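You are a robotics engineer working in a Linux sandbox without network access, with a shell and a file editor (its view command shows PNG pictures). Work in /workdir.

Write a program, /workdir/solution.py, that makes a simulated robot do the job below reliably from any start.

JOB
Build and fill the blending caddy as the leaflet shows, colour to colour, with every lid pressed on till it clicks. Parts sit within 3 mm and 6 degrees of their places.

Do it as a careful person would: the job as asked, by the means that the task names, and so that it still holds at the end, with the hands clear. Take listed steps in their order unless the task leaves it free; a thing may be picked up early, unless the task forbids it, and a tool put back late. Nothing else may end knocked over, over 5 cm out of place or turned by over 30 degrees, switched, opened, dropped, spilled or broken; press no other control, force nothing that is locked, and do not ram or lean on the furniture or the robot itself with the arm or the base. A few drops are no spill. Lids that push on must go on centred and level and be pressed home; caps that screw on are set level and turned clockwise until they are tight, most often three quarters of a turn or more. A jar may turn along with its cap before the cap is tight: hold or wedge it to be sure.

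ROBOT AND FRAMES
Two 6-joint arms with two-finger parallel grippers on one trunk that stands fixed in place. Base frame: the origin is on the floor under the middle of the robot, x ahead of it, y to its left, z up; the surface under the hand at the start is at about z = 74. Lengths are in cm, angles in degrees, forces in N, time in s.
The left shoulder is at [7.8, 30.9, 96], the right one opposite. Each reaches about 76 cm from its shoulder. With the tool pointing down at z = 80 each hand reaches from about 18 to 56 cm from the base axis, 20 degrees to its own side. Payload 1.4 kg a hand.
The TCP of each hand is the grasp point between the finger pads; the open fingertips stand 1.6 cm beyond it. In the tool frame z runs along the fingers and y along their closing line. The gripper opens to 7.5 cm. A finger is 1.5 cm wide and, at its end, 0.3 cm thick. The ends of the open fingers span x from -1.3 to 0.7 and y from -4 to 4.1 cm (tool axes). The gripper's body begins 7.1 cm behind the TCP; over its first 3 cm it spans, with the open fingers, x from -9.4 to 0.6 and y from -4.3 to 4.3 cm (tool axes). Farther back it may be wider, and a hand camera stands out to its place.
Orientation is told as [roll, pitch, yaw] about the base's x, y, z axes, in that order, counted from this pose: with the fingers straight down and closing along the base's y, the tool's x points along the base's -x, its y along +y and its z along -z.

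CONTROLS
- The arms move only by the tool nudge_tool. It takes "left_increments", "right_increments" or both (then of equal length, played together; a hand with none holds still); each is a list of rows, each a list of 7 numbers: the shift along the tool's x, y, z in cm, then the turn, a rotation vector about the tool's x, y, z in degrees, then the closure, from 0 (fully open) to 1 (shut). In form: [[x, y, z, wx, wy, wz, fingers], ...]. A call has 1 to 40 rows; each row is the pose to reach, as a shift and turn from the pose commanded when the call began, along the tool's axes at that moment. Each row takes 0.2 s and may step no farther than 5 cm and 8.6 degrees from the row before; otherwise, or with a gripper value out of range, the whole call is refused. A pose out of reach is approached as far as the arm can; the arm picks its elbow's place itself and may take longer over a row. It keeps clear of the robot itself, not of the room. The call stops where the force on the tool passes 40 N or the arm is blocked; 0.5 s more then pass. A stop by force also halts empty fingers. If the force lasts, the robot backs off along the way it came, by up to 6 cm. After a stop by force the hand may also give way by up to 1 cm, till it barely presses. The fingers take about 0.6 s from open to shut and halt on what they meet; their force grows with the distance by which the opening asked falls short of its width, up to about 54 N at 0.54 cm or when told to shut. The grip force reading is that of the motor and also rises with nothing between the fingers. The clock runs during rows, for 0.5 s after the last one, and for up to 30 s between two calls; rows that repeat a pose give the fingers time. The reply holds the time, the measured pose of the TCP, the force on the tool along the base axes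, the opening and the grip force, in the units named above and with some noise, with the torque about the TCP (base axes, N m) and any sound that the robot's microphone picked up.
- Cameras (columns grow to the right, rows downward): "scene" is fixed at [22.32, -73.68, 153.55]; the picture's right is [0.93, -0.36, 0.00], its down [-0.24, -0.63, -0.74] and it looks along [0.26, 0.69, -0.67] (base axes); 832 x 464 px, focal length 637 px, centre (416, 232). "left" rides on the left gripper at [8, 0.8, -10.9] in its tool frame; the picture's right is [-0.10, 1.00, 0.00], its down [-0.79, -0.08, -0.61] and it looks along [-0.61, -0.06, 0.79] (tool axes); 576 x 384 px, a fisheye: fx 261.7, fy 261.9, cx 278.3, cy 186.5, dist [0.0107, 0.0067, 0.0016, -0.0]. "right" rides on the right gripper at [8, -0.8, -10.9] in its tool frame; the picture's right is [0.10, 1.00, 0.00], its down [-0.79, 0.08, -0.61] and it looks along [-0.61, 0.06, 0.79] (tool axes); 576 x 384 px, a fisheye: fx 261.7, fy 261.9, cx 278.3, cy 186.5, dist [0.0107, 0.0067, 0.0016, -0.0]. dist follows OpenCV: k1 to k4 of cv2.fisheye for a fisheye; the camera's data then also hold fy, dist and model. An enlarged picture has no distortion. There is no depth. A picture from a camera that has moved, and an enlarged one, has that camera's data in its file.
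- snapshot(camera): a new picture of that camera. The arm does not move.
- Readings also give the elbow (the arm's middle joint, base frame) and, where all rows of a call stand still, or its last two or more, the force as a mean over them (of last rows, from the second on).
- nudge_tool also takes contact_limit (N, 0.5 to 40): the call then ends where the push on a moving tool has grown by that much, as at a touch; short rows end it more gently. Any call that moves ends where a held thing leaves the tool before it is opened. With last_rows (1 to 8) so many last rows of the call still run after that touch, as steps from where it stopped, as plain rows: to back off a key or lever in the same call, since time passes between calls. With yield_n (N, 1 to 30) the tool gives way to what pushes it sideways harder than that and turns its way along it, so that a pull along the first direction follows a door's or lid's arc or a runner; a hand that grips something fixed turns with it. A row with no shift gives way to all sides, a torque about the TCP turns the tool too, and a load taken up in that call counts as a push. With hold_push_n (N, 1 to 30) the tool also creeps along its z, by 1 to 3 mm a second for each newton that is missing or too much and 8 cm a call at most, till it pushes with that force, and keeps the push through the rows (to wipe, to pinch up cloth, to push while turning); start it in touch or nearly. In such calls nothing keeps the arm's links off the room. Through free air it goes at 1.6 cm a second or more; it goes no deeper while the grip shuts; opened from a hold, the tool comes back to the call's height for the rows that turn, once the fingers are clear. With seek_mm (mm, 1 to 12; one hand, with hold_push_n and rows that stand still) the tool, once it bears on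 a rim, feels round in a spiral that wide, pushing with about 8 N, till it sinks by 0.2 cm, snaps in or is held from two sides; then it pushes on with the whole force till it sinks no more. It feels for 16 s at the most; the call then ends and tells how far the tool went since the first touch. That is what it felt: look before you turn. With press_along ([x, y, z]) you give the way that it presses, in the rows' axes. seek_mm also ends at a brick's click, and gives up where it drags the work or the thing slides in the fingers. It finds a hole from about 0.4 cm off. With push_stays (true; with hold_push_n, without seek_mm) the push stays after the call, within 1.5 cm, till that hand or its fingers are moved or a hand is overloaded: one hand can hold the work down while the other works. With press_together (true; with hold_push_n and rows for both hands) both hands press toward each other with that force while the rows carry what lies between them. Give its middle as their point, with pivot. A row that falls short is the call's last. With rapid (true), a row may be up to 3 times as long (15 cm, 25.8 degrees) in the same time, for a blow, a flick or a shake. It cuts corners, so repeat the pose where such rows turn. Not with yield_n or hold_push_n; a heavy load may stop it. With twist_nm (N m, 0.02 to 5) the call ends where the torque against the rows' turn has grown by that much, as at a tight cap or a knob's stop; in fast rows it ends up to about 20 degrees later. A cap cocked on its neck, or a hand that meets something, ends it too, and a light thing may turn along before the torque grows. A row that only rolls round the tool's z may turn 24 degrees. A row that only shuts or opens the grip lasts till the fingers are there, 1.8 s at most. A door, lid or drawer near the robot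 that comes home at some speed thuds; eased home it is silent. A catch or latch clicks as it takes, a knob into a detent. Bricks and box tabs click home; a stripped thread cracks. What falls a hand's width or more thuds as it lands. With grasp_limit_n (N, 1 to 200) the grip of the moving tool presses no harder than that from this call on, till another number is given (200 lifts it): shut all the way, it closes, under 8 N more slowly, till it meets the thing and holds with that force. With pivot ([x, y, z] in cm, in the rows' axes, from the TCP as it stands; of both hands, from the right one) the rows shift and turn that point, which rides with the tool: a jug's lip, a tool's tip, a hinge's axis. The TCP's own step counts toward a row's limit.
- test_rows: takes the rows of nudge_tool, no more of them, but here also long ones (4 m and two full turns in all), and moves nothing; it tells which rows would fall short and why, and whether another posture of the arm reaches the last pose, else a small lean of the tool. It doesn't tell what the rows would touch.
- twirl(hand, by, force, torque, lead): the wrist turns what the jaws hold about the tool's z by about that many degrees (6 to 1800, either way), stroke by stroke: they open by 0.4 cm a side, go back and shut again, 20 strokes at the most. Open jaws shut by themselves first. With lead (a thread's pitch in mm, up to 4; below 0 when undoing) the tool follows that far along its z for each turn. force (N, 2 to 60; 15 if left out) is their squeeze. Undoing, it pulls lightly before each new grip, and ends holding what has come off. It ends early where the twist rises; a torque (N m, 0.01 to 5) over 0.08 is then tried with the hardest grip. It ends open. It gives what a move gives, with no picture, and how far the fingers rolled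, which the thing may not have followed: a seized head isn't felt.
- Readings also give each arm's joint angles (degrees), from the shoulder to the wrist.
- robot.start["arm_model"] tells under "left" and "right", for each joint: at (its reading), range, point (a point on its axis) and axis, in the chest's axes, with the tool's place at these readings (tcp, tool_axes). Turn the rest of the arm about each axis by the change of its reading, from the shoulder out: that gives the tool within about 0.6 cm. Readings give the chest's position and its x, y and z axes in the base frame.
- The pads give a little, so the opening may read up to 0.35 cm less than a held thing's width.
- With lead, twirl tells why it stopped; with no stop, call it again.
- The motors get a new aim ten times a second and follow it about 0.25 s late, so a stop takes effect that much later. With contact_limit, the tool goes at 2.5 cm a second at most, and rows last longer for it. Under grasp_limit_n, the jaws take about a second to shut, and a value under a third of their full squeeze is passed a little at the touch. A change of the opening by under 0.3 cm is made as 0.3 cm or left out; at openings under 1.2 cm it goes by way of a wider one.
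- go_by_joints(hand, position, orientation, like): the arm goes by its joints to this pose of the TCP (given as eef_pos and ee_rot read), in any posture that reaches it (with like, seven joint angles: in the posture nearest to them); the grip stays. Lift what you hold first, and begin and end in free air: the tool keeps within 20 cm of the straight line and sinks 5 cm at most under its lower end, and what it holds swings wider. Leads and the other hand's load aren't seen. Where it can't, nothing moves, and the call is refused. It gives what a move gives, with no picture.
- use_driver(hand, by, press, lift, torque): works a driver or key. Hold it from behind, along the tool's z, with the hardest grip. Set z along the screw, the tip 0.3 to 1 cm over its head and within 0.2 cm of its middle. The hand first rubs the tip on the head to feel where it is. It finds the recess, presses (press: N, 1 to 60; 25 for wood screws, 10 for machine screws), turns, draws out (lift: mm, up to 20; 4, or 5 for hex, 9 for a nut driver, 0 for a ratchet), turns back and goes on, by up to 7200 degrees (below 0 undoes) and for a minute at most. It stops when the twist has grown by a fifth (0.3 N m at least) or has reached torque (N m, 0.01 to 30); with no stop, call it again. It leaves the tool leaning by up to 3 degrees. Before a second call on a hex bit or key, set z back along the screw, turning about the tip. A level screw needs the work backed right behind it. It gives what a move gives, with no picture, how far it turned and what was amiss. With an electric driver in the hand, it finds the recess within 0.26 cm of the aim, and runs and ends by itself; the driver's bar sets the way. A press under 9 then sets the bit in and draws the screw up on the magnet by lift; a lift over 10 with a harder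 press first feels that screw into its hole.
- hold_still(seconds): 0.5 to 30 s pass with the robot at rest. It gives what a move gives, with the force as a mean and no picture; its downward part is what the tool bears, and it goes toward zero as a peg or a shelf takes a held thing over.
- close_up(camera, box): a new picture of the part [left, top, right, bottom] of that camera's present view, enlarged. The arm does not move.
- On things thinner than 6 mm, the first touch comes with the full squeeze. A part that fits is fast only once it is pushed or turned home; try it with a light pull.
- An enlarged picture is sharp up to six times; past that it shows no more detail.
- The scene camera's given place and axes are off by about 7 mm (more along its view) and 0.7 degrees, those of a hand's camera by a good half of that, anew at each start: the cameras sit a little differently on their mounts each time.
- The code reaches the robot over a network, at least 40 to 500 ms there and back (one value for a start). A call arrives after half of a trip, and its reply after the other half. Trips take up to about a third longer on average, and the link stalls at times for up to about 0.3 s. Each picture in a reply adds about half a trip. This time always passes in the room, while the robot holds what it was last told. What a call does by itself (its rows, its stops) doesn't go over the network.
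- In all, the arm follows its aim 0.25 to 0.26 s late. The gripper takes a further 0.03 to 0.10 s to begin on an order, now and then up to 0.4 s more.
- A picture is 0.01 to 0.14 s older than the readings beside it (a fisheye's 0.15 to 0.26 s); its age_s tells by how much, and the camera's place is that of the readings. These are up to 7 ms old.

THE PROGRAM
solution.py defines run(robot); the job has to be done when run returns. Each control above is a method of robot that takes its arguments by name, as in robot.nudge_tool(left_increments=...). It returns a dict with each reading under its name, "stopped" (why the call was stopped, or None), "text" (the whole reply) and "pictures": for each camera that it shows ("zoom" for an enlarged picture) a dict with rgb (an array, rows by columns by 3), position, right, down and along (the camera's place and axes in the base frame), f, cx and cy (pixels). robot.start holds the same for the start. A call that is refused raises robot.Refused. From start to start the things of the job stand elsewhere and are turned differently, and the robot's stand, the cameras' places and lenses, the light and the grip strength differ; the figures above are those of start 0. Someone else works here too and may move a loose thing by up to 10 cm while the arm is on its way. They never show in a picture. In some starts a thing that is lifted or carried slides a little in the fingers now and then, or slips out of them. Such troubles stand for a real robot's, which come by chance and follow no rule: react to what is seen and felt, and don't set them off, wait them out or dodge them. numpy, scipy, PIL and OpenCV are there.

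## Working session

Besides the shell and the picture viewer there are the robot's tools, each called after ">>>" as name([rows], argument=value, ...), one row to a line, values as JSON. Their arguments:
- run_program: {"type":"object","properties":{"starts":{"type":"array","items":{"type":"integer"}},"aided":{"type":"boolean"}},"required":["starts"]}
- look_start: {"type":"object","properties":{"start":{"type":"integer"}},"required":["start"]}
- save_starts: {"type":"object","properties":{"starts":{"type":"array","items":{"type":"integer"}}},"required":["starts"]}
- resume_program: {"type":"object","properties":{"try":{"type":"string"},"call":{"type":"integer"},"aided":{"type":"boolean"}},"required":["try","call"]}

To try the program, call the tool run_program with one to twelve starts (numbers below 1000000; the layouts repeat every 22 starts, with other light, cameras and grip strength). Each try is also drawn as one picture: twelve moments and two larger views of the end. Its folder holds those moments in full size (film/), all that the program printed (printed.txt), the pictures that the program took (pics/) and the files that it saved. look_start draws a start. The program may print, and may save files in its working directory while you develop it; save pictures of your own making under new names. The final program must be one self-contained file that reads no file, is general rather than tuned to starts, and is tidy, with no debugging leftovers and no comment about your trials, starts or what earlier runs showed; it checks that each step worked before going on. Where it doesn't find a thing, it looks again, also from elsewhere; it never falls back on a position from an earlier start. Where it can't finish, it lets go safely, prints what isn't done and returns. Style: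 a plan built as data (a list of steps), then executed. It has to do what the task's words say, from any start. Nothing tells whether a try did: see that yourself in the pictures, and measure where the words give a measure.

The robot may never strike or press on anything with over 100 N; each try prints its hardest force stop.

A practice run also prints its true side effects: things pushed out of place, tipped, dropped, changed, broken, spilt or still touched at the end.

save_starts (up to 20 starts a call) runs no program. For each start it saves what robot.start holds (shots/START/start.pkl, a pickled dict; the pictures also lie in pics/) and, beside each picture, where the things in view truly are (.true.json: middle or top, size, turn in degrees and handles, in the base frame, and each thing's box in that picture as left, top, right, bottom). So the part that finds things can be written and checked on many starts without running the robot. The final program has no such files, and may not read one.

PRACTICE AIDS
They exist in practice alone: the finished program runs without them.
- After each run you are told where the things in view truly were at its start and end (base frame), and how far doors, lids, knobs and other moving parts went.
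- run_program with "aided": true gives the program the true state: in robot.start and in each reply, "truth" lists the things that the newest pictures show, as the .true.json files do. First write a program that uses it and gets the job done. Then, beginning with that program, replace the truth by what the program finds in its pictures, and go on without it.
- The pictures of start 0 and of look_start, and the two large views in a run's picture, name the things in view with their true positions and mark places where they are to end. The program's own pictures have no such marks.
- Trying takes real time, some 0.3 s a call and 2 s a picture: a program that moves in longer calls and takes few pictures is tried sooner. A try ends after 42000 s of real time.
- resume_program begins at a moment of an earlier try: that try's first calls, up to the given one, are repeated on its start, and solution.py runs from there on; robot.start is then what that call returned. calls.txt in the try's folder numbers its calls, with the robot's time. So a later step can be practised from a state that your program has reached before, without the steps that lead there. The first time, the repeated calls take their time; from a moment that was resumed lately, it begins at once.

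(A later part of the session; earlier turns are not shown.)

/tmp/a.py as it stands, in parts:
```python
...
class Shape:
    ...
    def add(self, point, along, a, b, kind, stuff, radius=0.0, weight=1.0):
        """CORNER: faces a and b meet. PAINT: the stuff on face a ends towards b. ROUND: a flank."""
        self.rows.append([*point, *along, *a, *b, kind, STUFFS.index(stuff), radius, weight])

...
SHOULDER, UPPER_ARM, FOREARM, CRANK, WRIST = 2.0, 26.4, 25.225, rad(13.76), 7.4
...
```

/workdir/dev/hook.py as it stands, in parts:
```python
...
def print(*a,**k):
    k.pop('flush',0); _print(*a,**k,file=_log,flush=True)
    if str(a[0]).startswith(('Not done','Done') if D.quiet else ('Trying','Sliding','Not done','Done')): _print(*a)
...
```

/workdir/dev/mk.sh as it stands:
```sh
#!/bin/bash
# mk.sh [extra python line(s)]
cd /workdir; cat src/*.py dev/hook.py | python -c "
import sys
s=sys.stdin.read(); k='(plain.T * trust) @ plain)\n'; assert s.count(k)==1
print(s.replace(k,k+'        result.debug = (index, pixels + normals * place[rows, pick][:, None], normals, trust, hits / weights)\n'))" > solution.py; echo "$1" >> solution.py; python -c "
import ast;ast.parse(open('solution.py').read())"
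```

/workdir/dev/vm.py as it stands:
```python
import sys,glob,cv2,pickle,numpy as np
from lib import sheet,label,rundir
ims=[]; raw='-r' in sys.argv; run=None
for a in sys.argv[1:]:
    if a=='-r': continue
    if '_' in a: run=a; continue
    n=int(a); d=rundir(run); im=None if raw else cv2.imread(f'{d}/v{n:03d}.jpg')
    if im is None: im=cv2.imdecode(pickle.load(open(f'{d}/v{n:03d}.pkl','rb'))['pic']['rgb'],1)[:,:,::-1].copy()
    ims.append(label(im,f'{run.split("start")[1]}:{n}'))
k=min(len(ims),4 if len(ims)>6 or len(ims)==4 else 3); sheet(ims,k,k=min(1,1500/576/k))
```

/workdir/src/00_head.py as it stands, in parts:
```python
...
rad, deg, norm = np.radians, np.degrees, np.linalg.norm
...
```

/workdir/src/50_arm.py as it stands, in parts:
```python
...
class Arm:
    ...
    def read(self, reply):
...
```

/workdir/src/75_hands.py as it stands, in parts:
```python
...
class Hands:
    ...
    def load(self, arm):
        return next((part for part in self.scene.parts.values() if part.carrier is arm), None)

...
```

View /workdir/dev/t1.png

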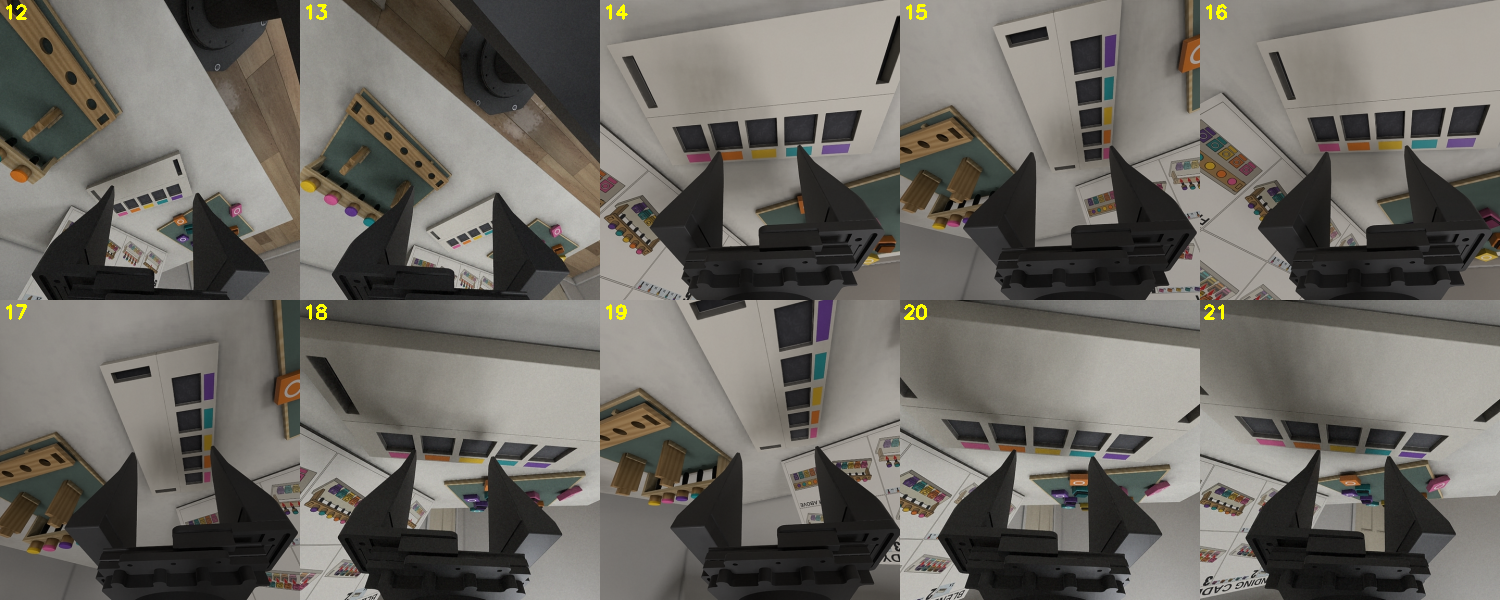

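View /workdir/dev/t2.png

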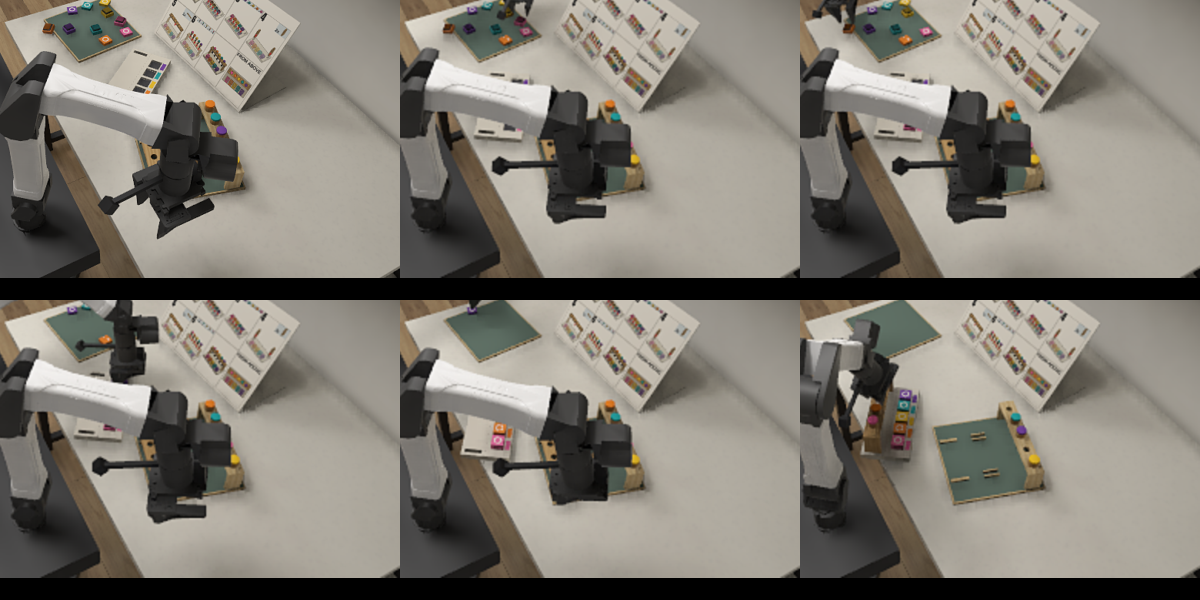

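```bash
cd /workdir; sed -n 26,62p runs/026_start47/calls.txt | tr '\n' ';'; cp solution.py bak/solution_026.py; dev/mk.sh "D.quiet=True; del PLAN[2:]; D.verbose=lambda:_in('drag')"
```

```text
26 40.6 s nudge_tool;27 40.8 s close_up;28 44.5 s nudge_tool;29 74.6 s nudge_tool;30 80.0 s nudge_tool;31 80.2 s close_up;32 82.7 s nudge_tool;33 84.1 s nudge_tool;34 85.4 s nudge_tool;35 86.9 s nudge_tool;36 88.5 s nudge_tool;37 90.0 s nudge_tool;38 92.1 s nudge_tool;39 93.7 s nudge_tool;40 99.7 s nudge_tool;41 100.0 s close_up;42 103.1 s nudge_tool;43 107.5 s nudge_tool;44 107.8 s close_up;45 109.7 s nudge_tool;46 111.3 s nudge_tool;47 112.9 s nudge_tool;48 118.2 s nudge_tool;49 118.4 s close_up;50 121.3 s nudge_tool;51 126.2 s nudge_tool;52 133.1 s nudge_tool;53 133.4 s close_up;54 135.3 s nudge_tool;55 136.8 s nudge_tool;56 139.0 s nudge_tool;57 146.3 s nudge_tool;58 151.4 s nudge_tool;59 151.7 s close_up;60 154.4 s nudge_tool;61 159.3 s nudge_tool;62 166.3 s nudge_tool;
```

>>> run_program(starts=[47,18], aided=true)

```text
start 47: the program ran to its end; ended at 158 s after 70 calls; force stops 1, the hardest at 43 N; side effects: none; picture: runs/027_start47/film.png
truly, at the start (base frame, cm): caddy base middle [50.3, 6.2, 75.0], turned 158.0 degrees; pink ink cube middle [43.2, 32.1, 75.9], turned -63.0 degrees; pink mini blender middle [55.0, -29.9, 80.0], turned -103.0 degrees; orange ink cube middle [41.0, 40.7, 75.9], turned -110.0 degrees; orange mini blender middle [58.1, -16.5, 80.0], turned -103.0 degrees; yellow ink cube middle [51.4, 47.1, 75.9], turned -3.0 degrees; yellow mini blender middle [53.9, -34.4, 80.0], turned -103.0 degrees; teal ink cube middle [50.6, 29.3, 75.9], turned 155.0 degrees; teal mini blender middle [57.0, -21.0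, 80.0], turned -103.0 degrees; purple ink cube middle [54.8, 39.1, 75.9], turned -21.0 degrees; purple mini blender middle [56.0, -25.5, 80.0], turned -103.0 degrees; wooden upright middle [48.6, -17.6, 79.3], turned -103.0 degrees; wooden upright middle [45.9, -29.3, 79.3], turned -103.0 degrees; tool rail middle [39.1, -21.6, 76.2], turned -103.0 degrees; pink lid middle [35.8, 31.7, 75.4], turned 151.0 degrees; orange lid middle [50.3, 23.5, 75.4], turned 79.0 degrees
truly, at the end (base frame, cm): caddy base middle [40.2, 6.2, 75.0], turned 140.0 degrees; pink ink cube middle [43.2, 32.1, 75.9], turned -63.0 degrees; pink mini blender middle [55.0, -29.9, 80.0], turned -103.0 degrees; orange ink cube middle [41.0, 40.7, 75.9], turned -110.0 degrees; orange mini blender middle [58.1, -16.5, 80.0], turned -103.0 degrees; yellow ink cube middle [51.4, 47.1, 75.9], turned -3.0 degrees; yellow mini blender middle [53.9, -34.4, 80.0], turned -103.0 degrees; teal ink cube middle [50.6, 29.3, 75.9], turned 155.0 degrees; teal mini blender middle [57.0, -21.0, 80.0], turned -103.0 degrees; purple ink cube middle [54.8, 39.1, 75.9], turned -21.0 degrees; purple mini blender middle [56.0, -25.5, 80.0], turned -103.0 degrees; wooden upright middle [48.6, -17.6, 79.3], turned -103.0 degrees; wooden upright middle [45.9, -29.3, 79.3], turned -103.0 degrees; tool rail middle [39.1, -21.6, 76.2], turned -103.0 degrees; pink lid middle [35.8, 31.7, 75.4], turned 151.0 degrees; orange lid middle [50.3, 23.5, 75.4], turned 79.0 degrees
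Done: the caddy is built and filled.

start 18: the program ran to its end; ended at 105 s after 54 calls; force stops 0; side effects: none; picture: runs/027_start18/film.png
truly, at the start (base frame, cm): caddy base middle [54.8, 12.6, 75.0], turned -91.0 degrees; pink ink cube middle [48.0, 37.3, 75.9], turned -86.0 degrees; pink mini blender middle [57.3, -22.3, 80.0], turned -97.0 degrees; orange ink cube middle [53.2, 48.9, 75.9], turned -108.0 degrees; orange mini blender middle [59.0, -8.7, 80.0], turned -97.0 degrees; yellow ink cube middle [56.0, 43.3, 75.9], turned -88.0 degrees; yellow mini blender middle [56.7, -26.9, 80.0], turned -97.0 degrees; teal ink cube middle [35.0, 28.5, 75.6], turned 90.0 degrees; teal mini blender middle [58.4, -13.2, 80.0], turned -97.0 degrees; purple ink cube middle [48.0, 43.3, 75.9], turned -83.0 degrees; purple mini blender middle [57.9, -17.8, 80.0], turned -97.0 degrees; wooden upright middle [49.7, -10.7, 79.3], turned -97.0 degrees; wooden upright middle [48.2, -22.6, 79.3], turned -97.0 degrees; tool rail middle [40.7, -15.6, 76.2], turned -97.0 degrees; pink lid middle [60.7, 29.1, 75.1], turned -1.0 degrees; orange lid middle [48.0, 31.3, 75.4], turned -87.0 degrees
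truly, at the end (base frame, cm): caddy base middle [33.8, 11.5, 75.0], turned -86.0 degrees; pink ink cube middle [48.0, 37.3, 75.9], turned -86.0 degrees; pink mini blender middle [57.3, -22.3, 80.0], turned -97.0 degrees; orange ink cube middle [53.2, 48.9, 75.9], turned -108.0 degrees; orange mini blender middle [59.0, -8.7, 80.0], turned -97.0 degrees; yellow ink cube middle [56.0, 43.3, 75.9], turned -88.0 degrees; yellow mini blender middle [56.7, -26.9, 80.0], turned -97.0 degrees; teal ink cube middle [35.0, 28.5, 75.6], turned 90.0 degrees; teal mini blender middle [58.4, -13.2, 80.0], turned -97.0 degrees; purple ink cube middle [48.0, 43.3, 75.9], turned -83.0 degrees; purple mini blender middle [57.9, -17.8, 80.0], turned -97.0 degrees; wooden upright middle [49.7, -10.7, 79.3], turned -97.0 degrees; wooden upright middle [48.2, -22.6, 79.3], turned -97.0 degrees; tool rail middle [40.7, -15.6, 76.2], turned -97.0 degrees; pink lid middle [60.7, 29.1, 75.1], turned -1.0 degrees; orange lid middle [48.0, 31.3, 75.4], turned -87.0 degrees
Done: the caddy is built and filled.
```

```bash
cd /workdir; cut -c1-200 runs/027_start47/log.txt | head -50; cd dev; python vm.py 027_start47 15 16 17 18 19 20
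```

```text
drag  t=44 real=64 cpu=22
      . 4 [31.08 45.64 99.85] lead [-0.3  0.4 -0.6 -0.1  0.2  0.3] F [-0.3 -0.4 -0.4] gap 7.0
      . 22 [52.5   6.11 80.45] lead [ 0.   0.6 -0.5  0.1 -0.2 -0.6] F [-0.9  0.4  0.4] gap 7.0
    v13 caddy 0.98/452 [0.2 -2.5 -5.1|0.1 2.3 0.1]
      . 7 [51.96  6.35 76.57] lead [-0.   2.6 -6.6  2.5  0.3 -0.5] F [ 0.5 -0.1 -0.2] gap 7.0
      . 3 [53.03  5.83 77.86] lead [ -0.    5.9 -11.8   6.3   0.5  -0.4] F [ 1.3 -0.4 -0.4] gap 7.0
      . 3 [53.86  5.43 79.12] lead [ -0.2  12.4 -21.5  13.5  -0.2  -0.1] F [ 3.8  1.2 12.5] gap 6.97
   !play stopped in row 3 (left hand): the force on the tool passed its limit at 43 N (the readings are from after the stop); the commanded pose is now the measured one
      . 3 [53.39  5.6  79.09] lead [0. 0. 0. 0. 0. 0.] F [11.   3.2 32.8] gap 7.0
Sliding the base: stopped in row 3 (left hand): the force on the tool passed its limit at 43 N (the readings are from after the stop); the commanded pose is now the measured one.
   !play stopped in row 21 (left hand): the arm was blocked; the commanded pose is now the measured one
Trying to draw the base within reach: stopped in row 21 (left hand): the arm was blocked; the commanded pose is now the measured one.
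drag  t=100 real=110 cpu=25
      . 4 [ 25.75 -45.75  99.03] lead [ 0.   0.3 -0.6 -0.1 -0.4  0.5] F [0.2 0.1 0. ] gap 7.0
      . 18 [31.81 45.74 99.87] lead [-0.1 -0.4  0.2  0.7 -0.7 -0.9] F [0.5 0.9 0.1] gap 7.0
      . 32 [51.62  5.57 79.59] lead [-0.6  1.5 -4.1  1.8 -0.5 -0.7] F [0.2 0.4 0.1] gap 7.0
    v15 caddy 0.89/357 [-4.8 3.6 2.8|0.7 0.1 -0.2]
      . 5 [52.13  5.98 78.35] lead [-0.6  1.  -3.3  1.3 -0.5 -0.7] F [-0.2  0.3  0. ] gap 7.0
      . 5 [52.15  5.93 77.83] lead [-0.6  1.2 -3.   0.9 -0.5 -0.6] F [0.4 0.5 0.9] gap 7.0
      . 3 [52.08  5.91 77.5 ] lead [-0.6  1.4 -3.5  1.3 -0.5 -0.6] F [0.7 1.1 0.4] gap 7.0
      . 7 [52.17  5.91 77.46] lead [-0.6  1.3 -3.5  1.4 -0.7 -0.4] F [-1.7 -0.9  1.7] gap 4.95
      . 2 [52.19  5.92 77.54] lead [-0.6  1.4 -4.   2.3 -0.9 -0.3] F [1.2 1.9 0.8] gap 4.95
      . 2 [52.21  5.91 77.62] lead [-0.6  1.2 -3.9  2.5 -1.1 -0.1] F [ 4.   3.3 -0.8] gap 4.95
      . 2 [52.29  5.8  77.62] lead [-0.8  0.9 -3.6  2.2 -0.9  1.1] F [-4.6 -1.5 -6.2] gap 4.95
      . 2 [52.25  5.86 77.62] lead [-0.6  0.7 -3.   1.3  0.4  4.1] F [ 3.8  1.8 -0.6] gap 4.95
      . 3 [52.2   5.99 77.64] lead [-0.5  0.7 -3.3  1.5  0.9  5.5] F [ 4.8  1.4 -1.7] gap 4.95
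      . 2 [52.17  6.17 77.72] lead [-0.4  0.5 -3.1  1.6  0.5  3.9] F [ 5.7  2.7 -4.4] gap 4.96
      . 2 [52.09  6.25 77.69] lead [-0.3  0.5 -3.4  2.1 -0.   3.9] F [ 6.6  2.  -4.2] gap 4.96
      . 2 [51.91  6.36 77.69] lead [-0.3  0.3 -3.   1.7 -0.8  4.4] F [ 4.8 -1.1 -5. ] gap 4.96
      . 5 [50.78  6.51 77.72] lead [-0.3 -0.4 -1.7  1.8 -2.1  3.6] F [ 7.5  1.1 -3.6] gap 4.95
      . 6 [48.75  6.51 77.76] lead [-0.4 -0.3 -2.3  2.9 -2.6  2.8] F [ 8.   1.5 -5.9] gap 4.95
      . 5 [46.9   6.43 77.8 ] lead [-0.4 -0.4 -1.9  2.2 -2.4  2.6] F [ 6.6  2.5 -7. ] gap 4.95
      . 4 [45.38  6.38 77.8 ] lead [-0.3 -0.5 -1.4  1.5 -1.5  2.8] F [ 6.9  2.8 -7.1] gap 4.95
      . 4 [43.93  6.27 77.79] lead [-0.2 -0.4 -1.6  1.8 -1.2  2.6] F [ 6.6  2.8 -6.8] gap 4.95
      . 5 [42.29  6.29 77.79] lead [-0.4 -0.6 -1.1  1.4 -1.4  2. ] F [ 6.5  0.9 -5.9] gap 4.95
      . 2 [42.28  6.21 77.78] lead [-0.6 -0.5 -1.4  1.8 -1.9  1.4] F [ 5.   4.7 -6.4] gap 4.95
      . 4 [42.15  6.24 77.59] lead [-0.2  0.1 -0.9  1.2 -0.2  0.1] F [ 5.7 -1.7  2.5] gap 4.95
      . 4 [41.68  6.39 77.48] lead [-0.7  0.3 -1.3  1.2 -0.4  0. ] F [2.3 0.5 0.3] gap 6.26
      . 8 [41.    6.45 80.21] lead [-0.6 -0.3 -1.1  0.9 -0.1 -0. ] F [ 0.  -0.2 -1.2] gap 6.24
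    v16 caddy 0.91/377 [1.1 -0.9 4.8|0.9 0.1 1.5]
Done: the caddy is built and filled.
END t=158 real=170 cpu=28[ WARN:0@0.294] global loadsave.cpp:275 findDecoder imread_('/workdir/runs/027_start47/v017.jpg'): can't open/read file: check file path/integrity
Traceback (most recent call last):
  File "/workdir/dev/vm.py", line 8, in <module>
    if im is None: im=cv2.imdecode(pickle.load(open(f'{d}/v{n:03d}.pkl','rb'))['pic']['rgb'],1)[:,:,::-1].copy()
                                               ~~~~^^^^^^^^^^^^^^^^^^^^^^^^^^
FileNotFoundError: [Errno 2] No such file or directory: '/workdir/runs/027_start47/v017.pkl'
```

View /workdir/dev/t.png

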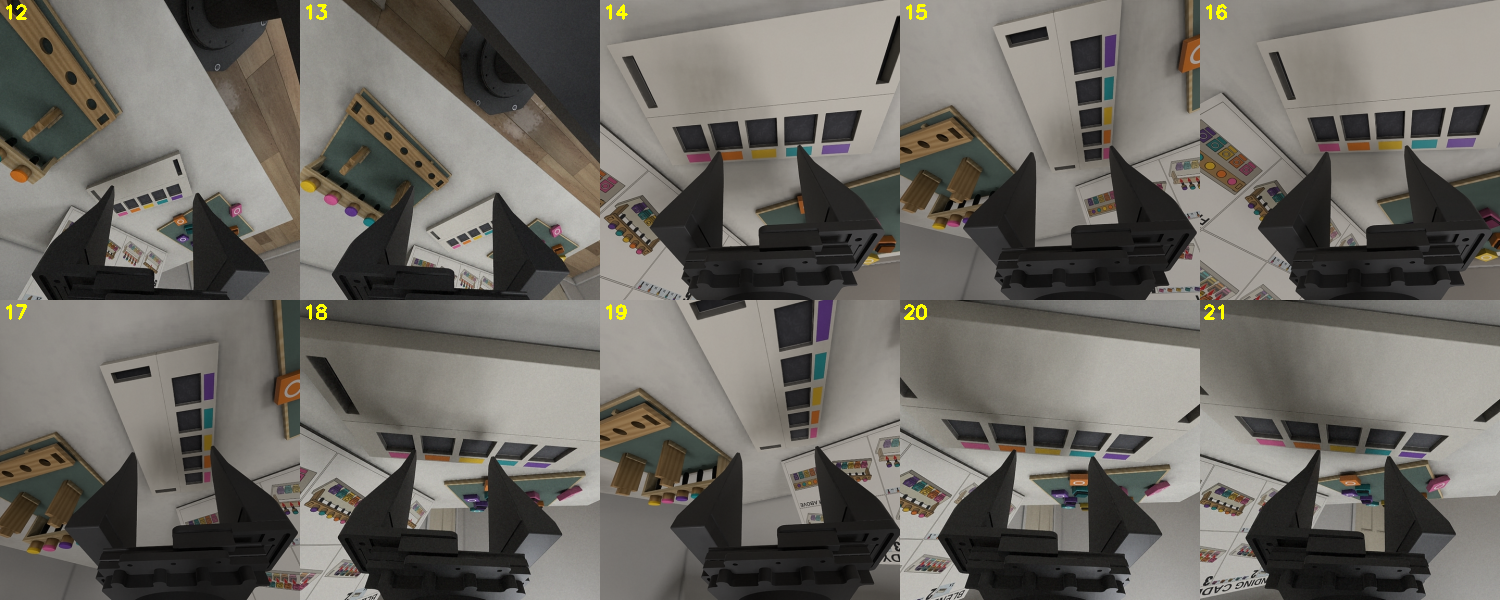

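```bash
cd /workdir/dev; python - <<'E'
from lib import *
for n in (13,14,15,16):
    r=pickle.load(open(f'/workdir/runs/027_start47/v{n:03d}.pkl','rb')); print(n,r['side'],deg(r['q']).round(1),'bend %.1f'%deg(r['q'][2]-CRANK),deg(r['state']['arms'][r['side']][0]).round(1))
import re
rows=[]
for d in sorted(glob.glob('/workdir/runs/02[145]_*')):
    L=open(d+'/log.txt').read().split('\n'); step=''
    for l in L:
        if re.match(r'^[a-z_]+ .* t=',l): step=l.split(' t=')[0]
        m=re.match(r' +v(\d+) (\w+)',l)
        if m:
            r=pickle.load(open(f'{d}/v{int(m[1]):03d}.pkl','rb')); rows.append((deg(r['q'][2]-CRANK),d[14:],int(m[1]),step,m[2]))
rows.sort(); b=np.array([r[0] for r in rows]); print(len(b),[(t,(b<t).sum()) for t in (15,18,20,25,30,35,40)])
seen=set()
for r in rows[:90]:
    if (r[1],r[3]) not in seen: seen.add((r[1],r[3])); print('%.1f'%r[0],*r[1:])
E
python -c "
import pickle;s=pickle.load(open('/workdir/shots/0/start.pkl','rb'));print(s['arm_model']['left']['range'],s['arm_model']['left']['at'])"
```

```text
13 left [-19.5  71.1  32.7  82.   -0.7 -85.1] bend 18.9 [-2.9  0.6 -1.  -5.6  0.9 -0.8]
14 left [-20.1  30.6  90.5  40.7  15.8  33.5] bend 76.7 [-2.9  0.6 -1.  -5.6  0.9 -0.8]
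15 right [ 40.2  65.   47.   38.2 -12.5 -27. ] bend 33.2 [-4.3  0.3  0.9  2.6 -1.1  2. ]
16 right [50.6 42.8 88.3 14.7  1.6 -1.6] bend 74.6 [-4.3  0.3  0.9  2.6 -1.1  2. ]
5051 [(15, np.int64(1)), (18, np.int64(4)), (20, np.int64(7)), (25, np.int64(13)), (30, np.int64(73)), (35, np.int64(188)), (40, np.int64(408))]
14.2 024_start3 13 drag  caddy
15.0 025_start32 13 drag  caddy
15.4 021_start3 13 drag  caddy
17.1 021_start5 71 pick yellow lid loose
18.7 021_start10 15 drag  caddy
22.1 024_start3 62 insert pink lid caddy
23.7 021_start3 27 insert pink cube caddy
24.7 025_start26 83 pick teal lid held
25.3 021_start14 92 insert first upright caddy
25.3 024_start1 139 pick rail loose
25.4 021_start3 57 insert pink lid caddy
25.5 024_start9 59 pick orange lid loose
27.2 024_start9 106 insert first upright caddy
27.2 021_start4 71 pick teal lid held
27.9 021_start0 90 insert first upright caddy
27.9 025_start36 96 insert first upright caddy
28.1 025_start30 97 insert first upright caddy
28.5 024_start1 158 look_all_over  recognise
28.7 024_start1 72 pick teal lid loose
28.9 024_start1 98 insert first upright caddy
29.1 025_start22 100 insert first upright caddy
29.1 021_start8 99 insert first upright caddy
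29.1 024_start2 118 insert first upright caddy
29.3 021_start2 88 insert first upright caddy
29.5 025_start36 144 insert yellow blender caddy
29.9 021_start4 118 pick yellow blender held
30.3 021_start4 47 pick pink lid held
30.3 024_start1 166 search rail recognise
30.7 021_start7 90 insert first upright caddy
[[-148.0, 173.0], [-88.0, 118.0], [0.0, 0.0], [2.0, 175.0], [-88.0, 88.0], [2.0, 178.0], [-118.0, 118.0]] [-26.2, 5.14, 0.0, 103.54, 71.55, 90.36, -25.61]
```

```bash
cd /workdir; ls; md5sum solution.py bak/solution_026.py; wc -l src/*; cat dev/final.sh; cat dev/mk.sh
```

```text
bak
dev
pics
runs
shots
solution.py
src
start0
1251697a25042eaa19fb9c1e2f952933  solution.py
4be8a5d97c71f72699e8cfca86de820b  bak/solution_026.py
    28 src/00_head.py
   134 src/10_geometry.py
   140 src/20_shapes.py
   246 src/30_vision.py
    46 src/40_chain.py
    47 src/45_hand.py
   132 src/50_arm.py
   178 src/55_parts.py
   284 src/60_scene.py
   281 src/70_planner.py
   241 src/75_hands.py
   287 src/80_builder.py
    43 src/90_plan.py
  2087 total
#!/bin/bash
cd /workdir; cat src/*.py > solution.py; python -c "import ast;ast.parse(open('solution.py').read())"; md5sum solution.py; wc -l solution.py
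#!/bin/bash
# mk.sh [extra python line(s)]
cd /workdir; cat src/*.py dev/hook.py | python -c "
import sys
s=sys.stdin.read(); k='(plain.T * trust) @ plain)\n'; assert s.count(k)==1
print(s.replace(k,k+'        result.debug = (index, pixels + normals * place[rows, pick][:, None], normals, trust, hits / weights)\n'))" > solution.py; echo "$1" >> solution.py; python -c "
import ast;ast.parse(open('solution.py').read())"
```

```bash
cd /workdir; cat src/00_head* src/40_chain* src/50_arm*
```

```text
"""Builds and fills the blending caddy.

Every part is located by fitting its outline to enlarged hand-camera pictures,
carried to its place, lined up with it by eye and then eased home.
Lengths are in cm, angles in radians unless they pass through rad() or deg().
"""
import contextlib
import functools
import itertools
import math
from dataclasses import dataclass, field, replace

import cv2
import numpy as np
from scipy.optimize import least_squares
from scipy.spatial import ConvexHull
from scipy.spatial.transform import Rotation

rad, deg, norm = np.radians, np.degrees, np.linalg.norm
X, Y, Z = np.eye(3)
TABLE = 74.0
COLOURS = ("pink", "orange", "yellow", "teal", "purple")


class Trouble(Exception):
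    """A step did not go as it should."""


# ---------------------------------------------------------------- kinematics

# Joints: azimuth, shoulder, elbow, wrist pitch, wrist yaw, roll.
SHOULDER, UPPER_ARM, FOREARM, CRANK, WRIST = 2.0, 26.4, 25.225, rad(13.76), 7.4
WRIST_TO_TCP = np.array([4.4, 0, 16.63])
LOWEST, HIGHEST = rad([-140, -88, 2, -88, -88, -118]), rad([140, 118, 175, 88, 88, 118])
DOWN = np.diag([-1.0, 1.0, -1.0])


def chain(root, q):
    """The tool's pose, and a point on and the direction of each joint's axis."""
    out = np.array([math.cos(q[0]), math.sin(q[0]), 0])
    across = np.array([-out[1], out[0], 0])
    pitch = q[1] + q[2] + q[3]
    points = [root, root + SHOULDER * out]
    for length, angle in ((UPPER_ARM, q[1]), (FOREARM, q[1] + q[2] - CRANK), (WRIST, pitch)):
        points.append(points[-1] + length * (math.sin(angle) * out + math.cos(angle) * Z))
    wrist = rot(Z * q[0]) @ rot(Y * pitch)
    R = wrist @ rot(X * q[4]) @ rot(Z * q[5])
    axes = [Z, across, across, across, wrist[:, 0], R[:, 2]]
    return pose(R, points[-1] + R @ WRIST_TO_TCP), np.array(points + points[-1:]), np.array(axes)


def jacobian(root, q):
    T, points, axes = chain(root, q)
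    return np.vstack([np.cross(axes, T[:3, 3] - points).T, axes.T])


def solve(root, T):
    """The joints for a pose of the tool; out of reach, the elbow comes out straight."""
    x, y, z = T[:3, 3] - T[:3, :3] @ WRIST_TO_TCP - root
    azimuth = math.atan2(y, x)
    M = rot(-Z * azimuth) @ T[:3, :3]
    pitch = math.atan2(M[0, 2], M[2, 2]) % (2 * math.pi)
    r, z = math.hypot(x, y) - SHOULDER - WRIST * math.sin(pitch), z - WRIST * math.cos(pitch)
    bend = math.acos(max(-1, min(1, (r * r + z * z - UPPER_ARM ** 2 - FOREARM ** 2) / (2 * UPPER_ARM * FOREARM))))
    shoulder = math.atan2(r, z) - math.atan2(FOREARM * math.sin(bend), UPPER_ARM + FOREARM * math.cos(bend))
    return np.array([azimuth, shoulder, bend + CRANK, pitch - shoulder - bend - CRANK,
                     -math.asin(max(-1, min(1, M[1, 2]))), math.atan2(M[1, 0], M[1, 1])])


def slack(q):
    """How far the joints stay from their stops, and the elbow from being straight."""
    return min((q - LOWEST).min(), (HIGHEST - q).min(), (q[2] - CRANK) / 4)


# ---------------------------------------------------------------- the arms

REST = rad([35, 0, 100, 70, 0, 0])
STIFFNESS = np.array([400, 400, 450, 27, 27, 27])  # N m per radian


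class Arm:
    """One arm with its camera. Poses are true ones: the readings corrected by what the camera has seen."""

    def __init__(self, robot, side):
        self.robot, self.side = robot, side
        self.sign = 1 if side == "left" else -1
        self.root = np.add(robot.start["arm_model"][side]["point"][0], robot.start["chest position"])
        self.root[2] += robot.start["arm_model"][side]["point"][1][2] - robot.start["arm_model"][side]["point"][0][2]
        self.lens = robot.start["pictures"][side]
        self.offsets, self.mount, self.mount_share, self.white = np.zeros(6), np.eye(4), 0.0, None
        self.closure, self.heard = 0.0, ""
        self.read(robot.start)
        self.camera = inv(self.as_read) @ camera_pose(self.lens)
        self.aim = self.q.copy()

    def read(self, reply):
        self.reply = reply
        angles = reply[self.side + "_ee_rot"]
        self.as_read = pose(Rotation.from_euler("xyz", angles, degrees=True).as_matrix() @ DOWN,
                            reply[self.side + "_eef_pos"])
        self.q = solve(self.root, self.as_read)
        self.gap = reply[self.side + "_finger_gap"]
        self.force = np.array(reply.get(self.side + "_mean force", reply[self.side + "_wrist_force"]))
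        self.heard += "".join(line for line in reply["text"].splitlines() if line.startswith("heard"))

    def pose_at(self, q):
        return chain(self.root, q + self.offsets)[0]

    @property
    def T(self):
        return self.pose_at(self.q)

    def joints(self, T):
        return solve(self.root, T) - self.offsets

    def posture(self, q):
        """A posture that is told for the left arm, mirrored for the right one."""
        return q * (self.sign, 1, 1, 1, self.sign, self.sign)

    def play(self, path, **options):
        """Sends joint aims, one for each row."""
        for first in range(0, len(path), 40):
            back = inv(chain(self.root, self.aim)[0])
            steps = [back @ chain(self.root, q)[0] for q in path[first:first + 40]]
            rows = [[*map(float, np.r_[S[:3, 3], deg(rotvec(S[:3, :3])), self.closure])] for S in steps]
            try:
                reply = self.robot.nudge_tool(**{self.side + "_increments": rows}, **options)
            except self.robot.Refused as refusal:
                raise Trouble(f"a move was refused: {refusal}") from None
            self.read(reply)
            self.aim = np.array(path[first:first + 40][-1])
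            if reply["stopped"] or "out of reach" in reply["text"]:
                self.aim = self.q.copy()
                raise Trouble(reply["stopped"] or "a pose is out of reach")

    def ramp(self, start, end, pace):
        """Rows from one posture to another, eased at both ends; pace is the longest step in cm."""
        poses = [chain(self.root, q)[0] for q in np.linspace(start, end, 9)]
        steps = np.array([between(a, b) for a, b in zip(poses, poses[1:])])
        length = 8 * max(norm(steps[:, :3], axis=1).max() / pace, norm(steps[:, 3:], axis=1).max() / rad(7.5))
        speeds = np.minimum(1, 0.4 * (1 + np.minimum(*[np.arange(int(length) + 3)[::k] for k in (1, -1)])))
        return list(start + np.outer(np.cumsum(speeds) / speeds.sum(), end - start))

    def swing(self, postures, pace=3.5, rest=2):
        path = []
        for q in postures:
            path += self.ramp(path[-1] if path else self.aim, q, pace)
        self.play(path + path[-1:] * rest)

    def glide(self, T, pace=0.8, rest=3, lead=1.0, **options):
        """A straight move, which keeps this much of the lead that the aim has over the joints."""
        start, step, ahead = self.T, between(self.T, T), self.aim - self.q
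        count = int(max(norm(step[:3]) / pace, norm(step[3:]) / rad(4), abs(1 - lead) * norm(ahead) / rad(4))) + 1
        path = [self.joints(moved(start, step * t)) + ahead * (1 + (lead - 1) * t)
                for t in np.arange(1, count + 1) / count]
        self.play(path + path[-1:] * rest, **options)

    def settle(self, T, point, tolerance, tries=4):
        """Works off what friction leaves, until a point of the tool is that close to where T has it."""
        for _ in range(tries):
            step = between(self.T @ shift(point), T @ shift(point))
            if norm(step * (1, 1, 0.5, 3, 3, 3)) < tolerance:
                break
            self.play([self.aim + 0.8 * (self.joints(T) - self.q)] * 3)

    def open_to(self, gap):
        self.closure = float(np.clip(1 - gap / OPEN, 0, 1))
        self.play([self.aim] * 4)

    def grip(self, width, squeeze):
        self.closure = 1.0
        self.play([self.aim] * 7, grasp_limit_n=squeeze)
        if not -0.4 < self.gap - width < 0.3:
            raise Trouble(f"the fingers stopped at {self.gap:.1f} cm instead of {width:.1f}")

    def torques(self, q, force):
        """What the joints bear, in N m, while the fingertips exert this force."""
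        lever = 1.6 * self.pose_at(q)[:3, 2]
        return jacobian(self.root, q).T @ np.r_[force, np.cross(lever, force)] / 100

    def look(self, points):
        """An enlarged picture from the hand's camera that holds these points."""
        rays = unit(apply(inv(self.T @ self.mount @ self.camera), np.atleast_2d(points)))
        pixels = unit(rays[:, :2]) * np.arccos(rays[:, 2:]) * self.lens["f"] + (self.lens["cx"], self.lens["cy"])
        size = np.array(self.lens["rgb"].shape[1::-1])
        low, high = np.clip(pixels.min(0), 0, size), np.clip(pixels.max(0), 0, size)
        half = np.clip((high - low).max() / 2 + 8, 48, 170)
        middle = np.clip((low + high) / 2, half, size - half)
        return self.enlarge(np.r_[middle - half, middle + half])

    def enlarge(self, box):
        picture = self.robot.close_up(camera=self.side, box=[int(round(edge)) for edge in box])["pictures"]["zoom"]
        if self.white is None:
            self.white = white_of(picture["rgb"])
        view = View(picture, self.white)
        view.q, view.gap, view.held_at = self.q.copy(), self.gap, inv(self.as_read) @ camera_pose(picture)
        return self.place(view)

    def place(self, view):
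        """Puts the view's camera where the present calibration says that it was."""
        tool = self.pose_at(view.q)
        view.T = tool @ self.mount @ view.held_at
        view.eye, view.covers = view.T[:3, 3], placed(hand_shape(round(view.gap, 1)).solids, tool)
        return view
```

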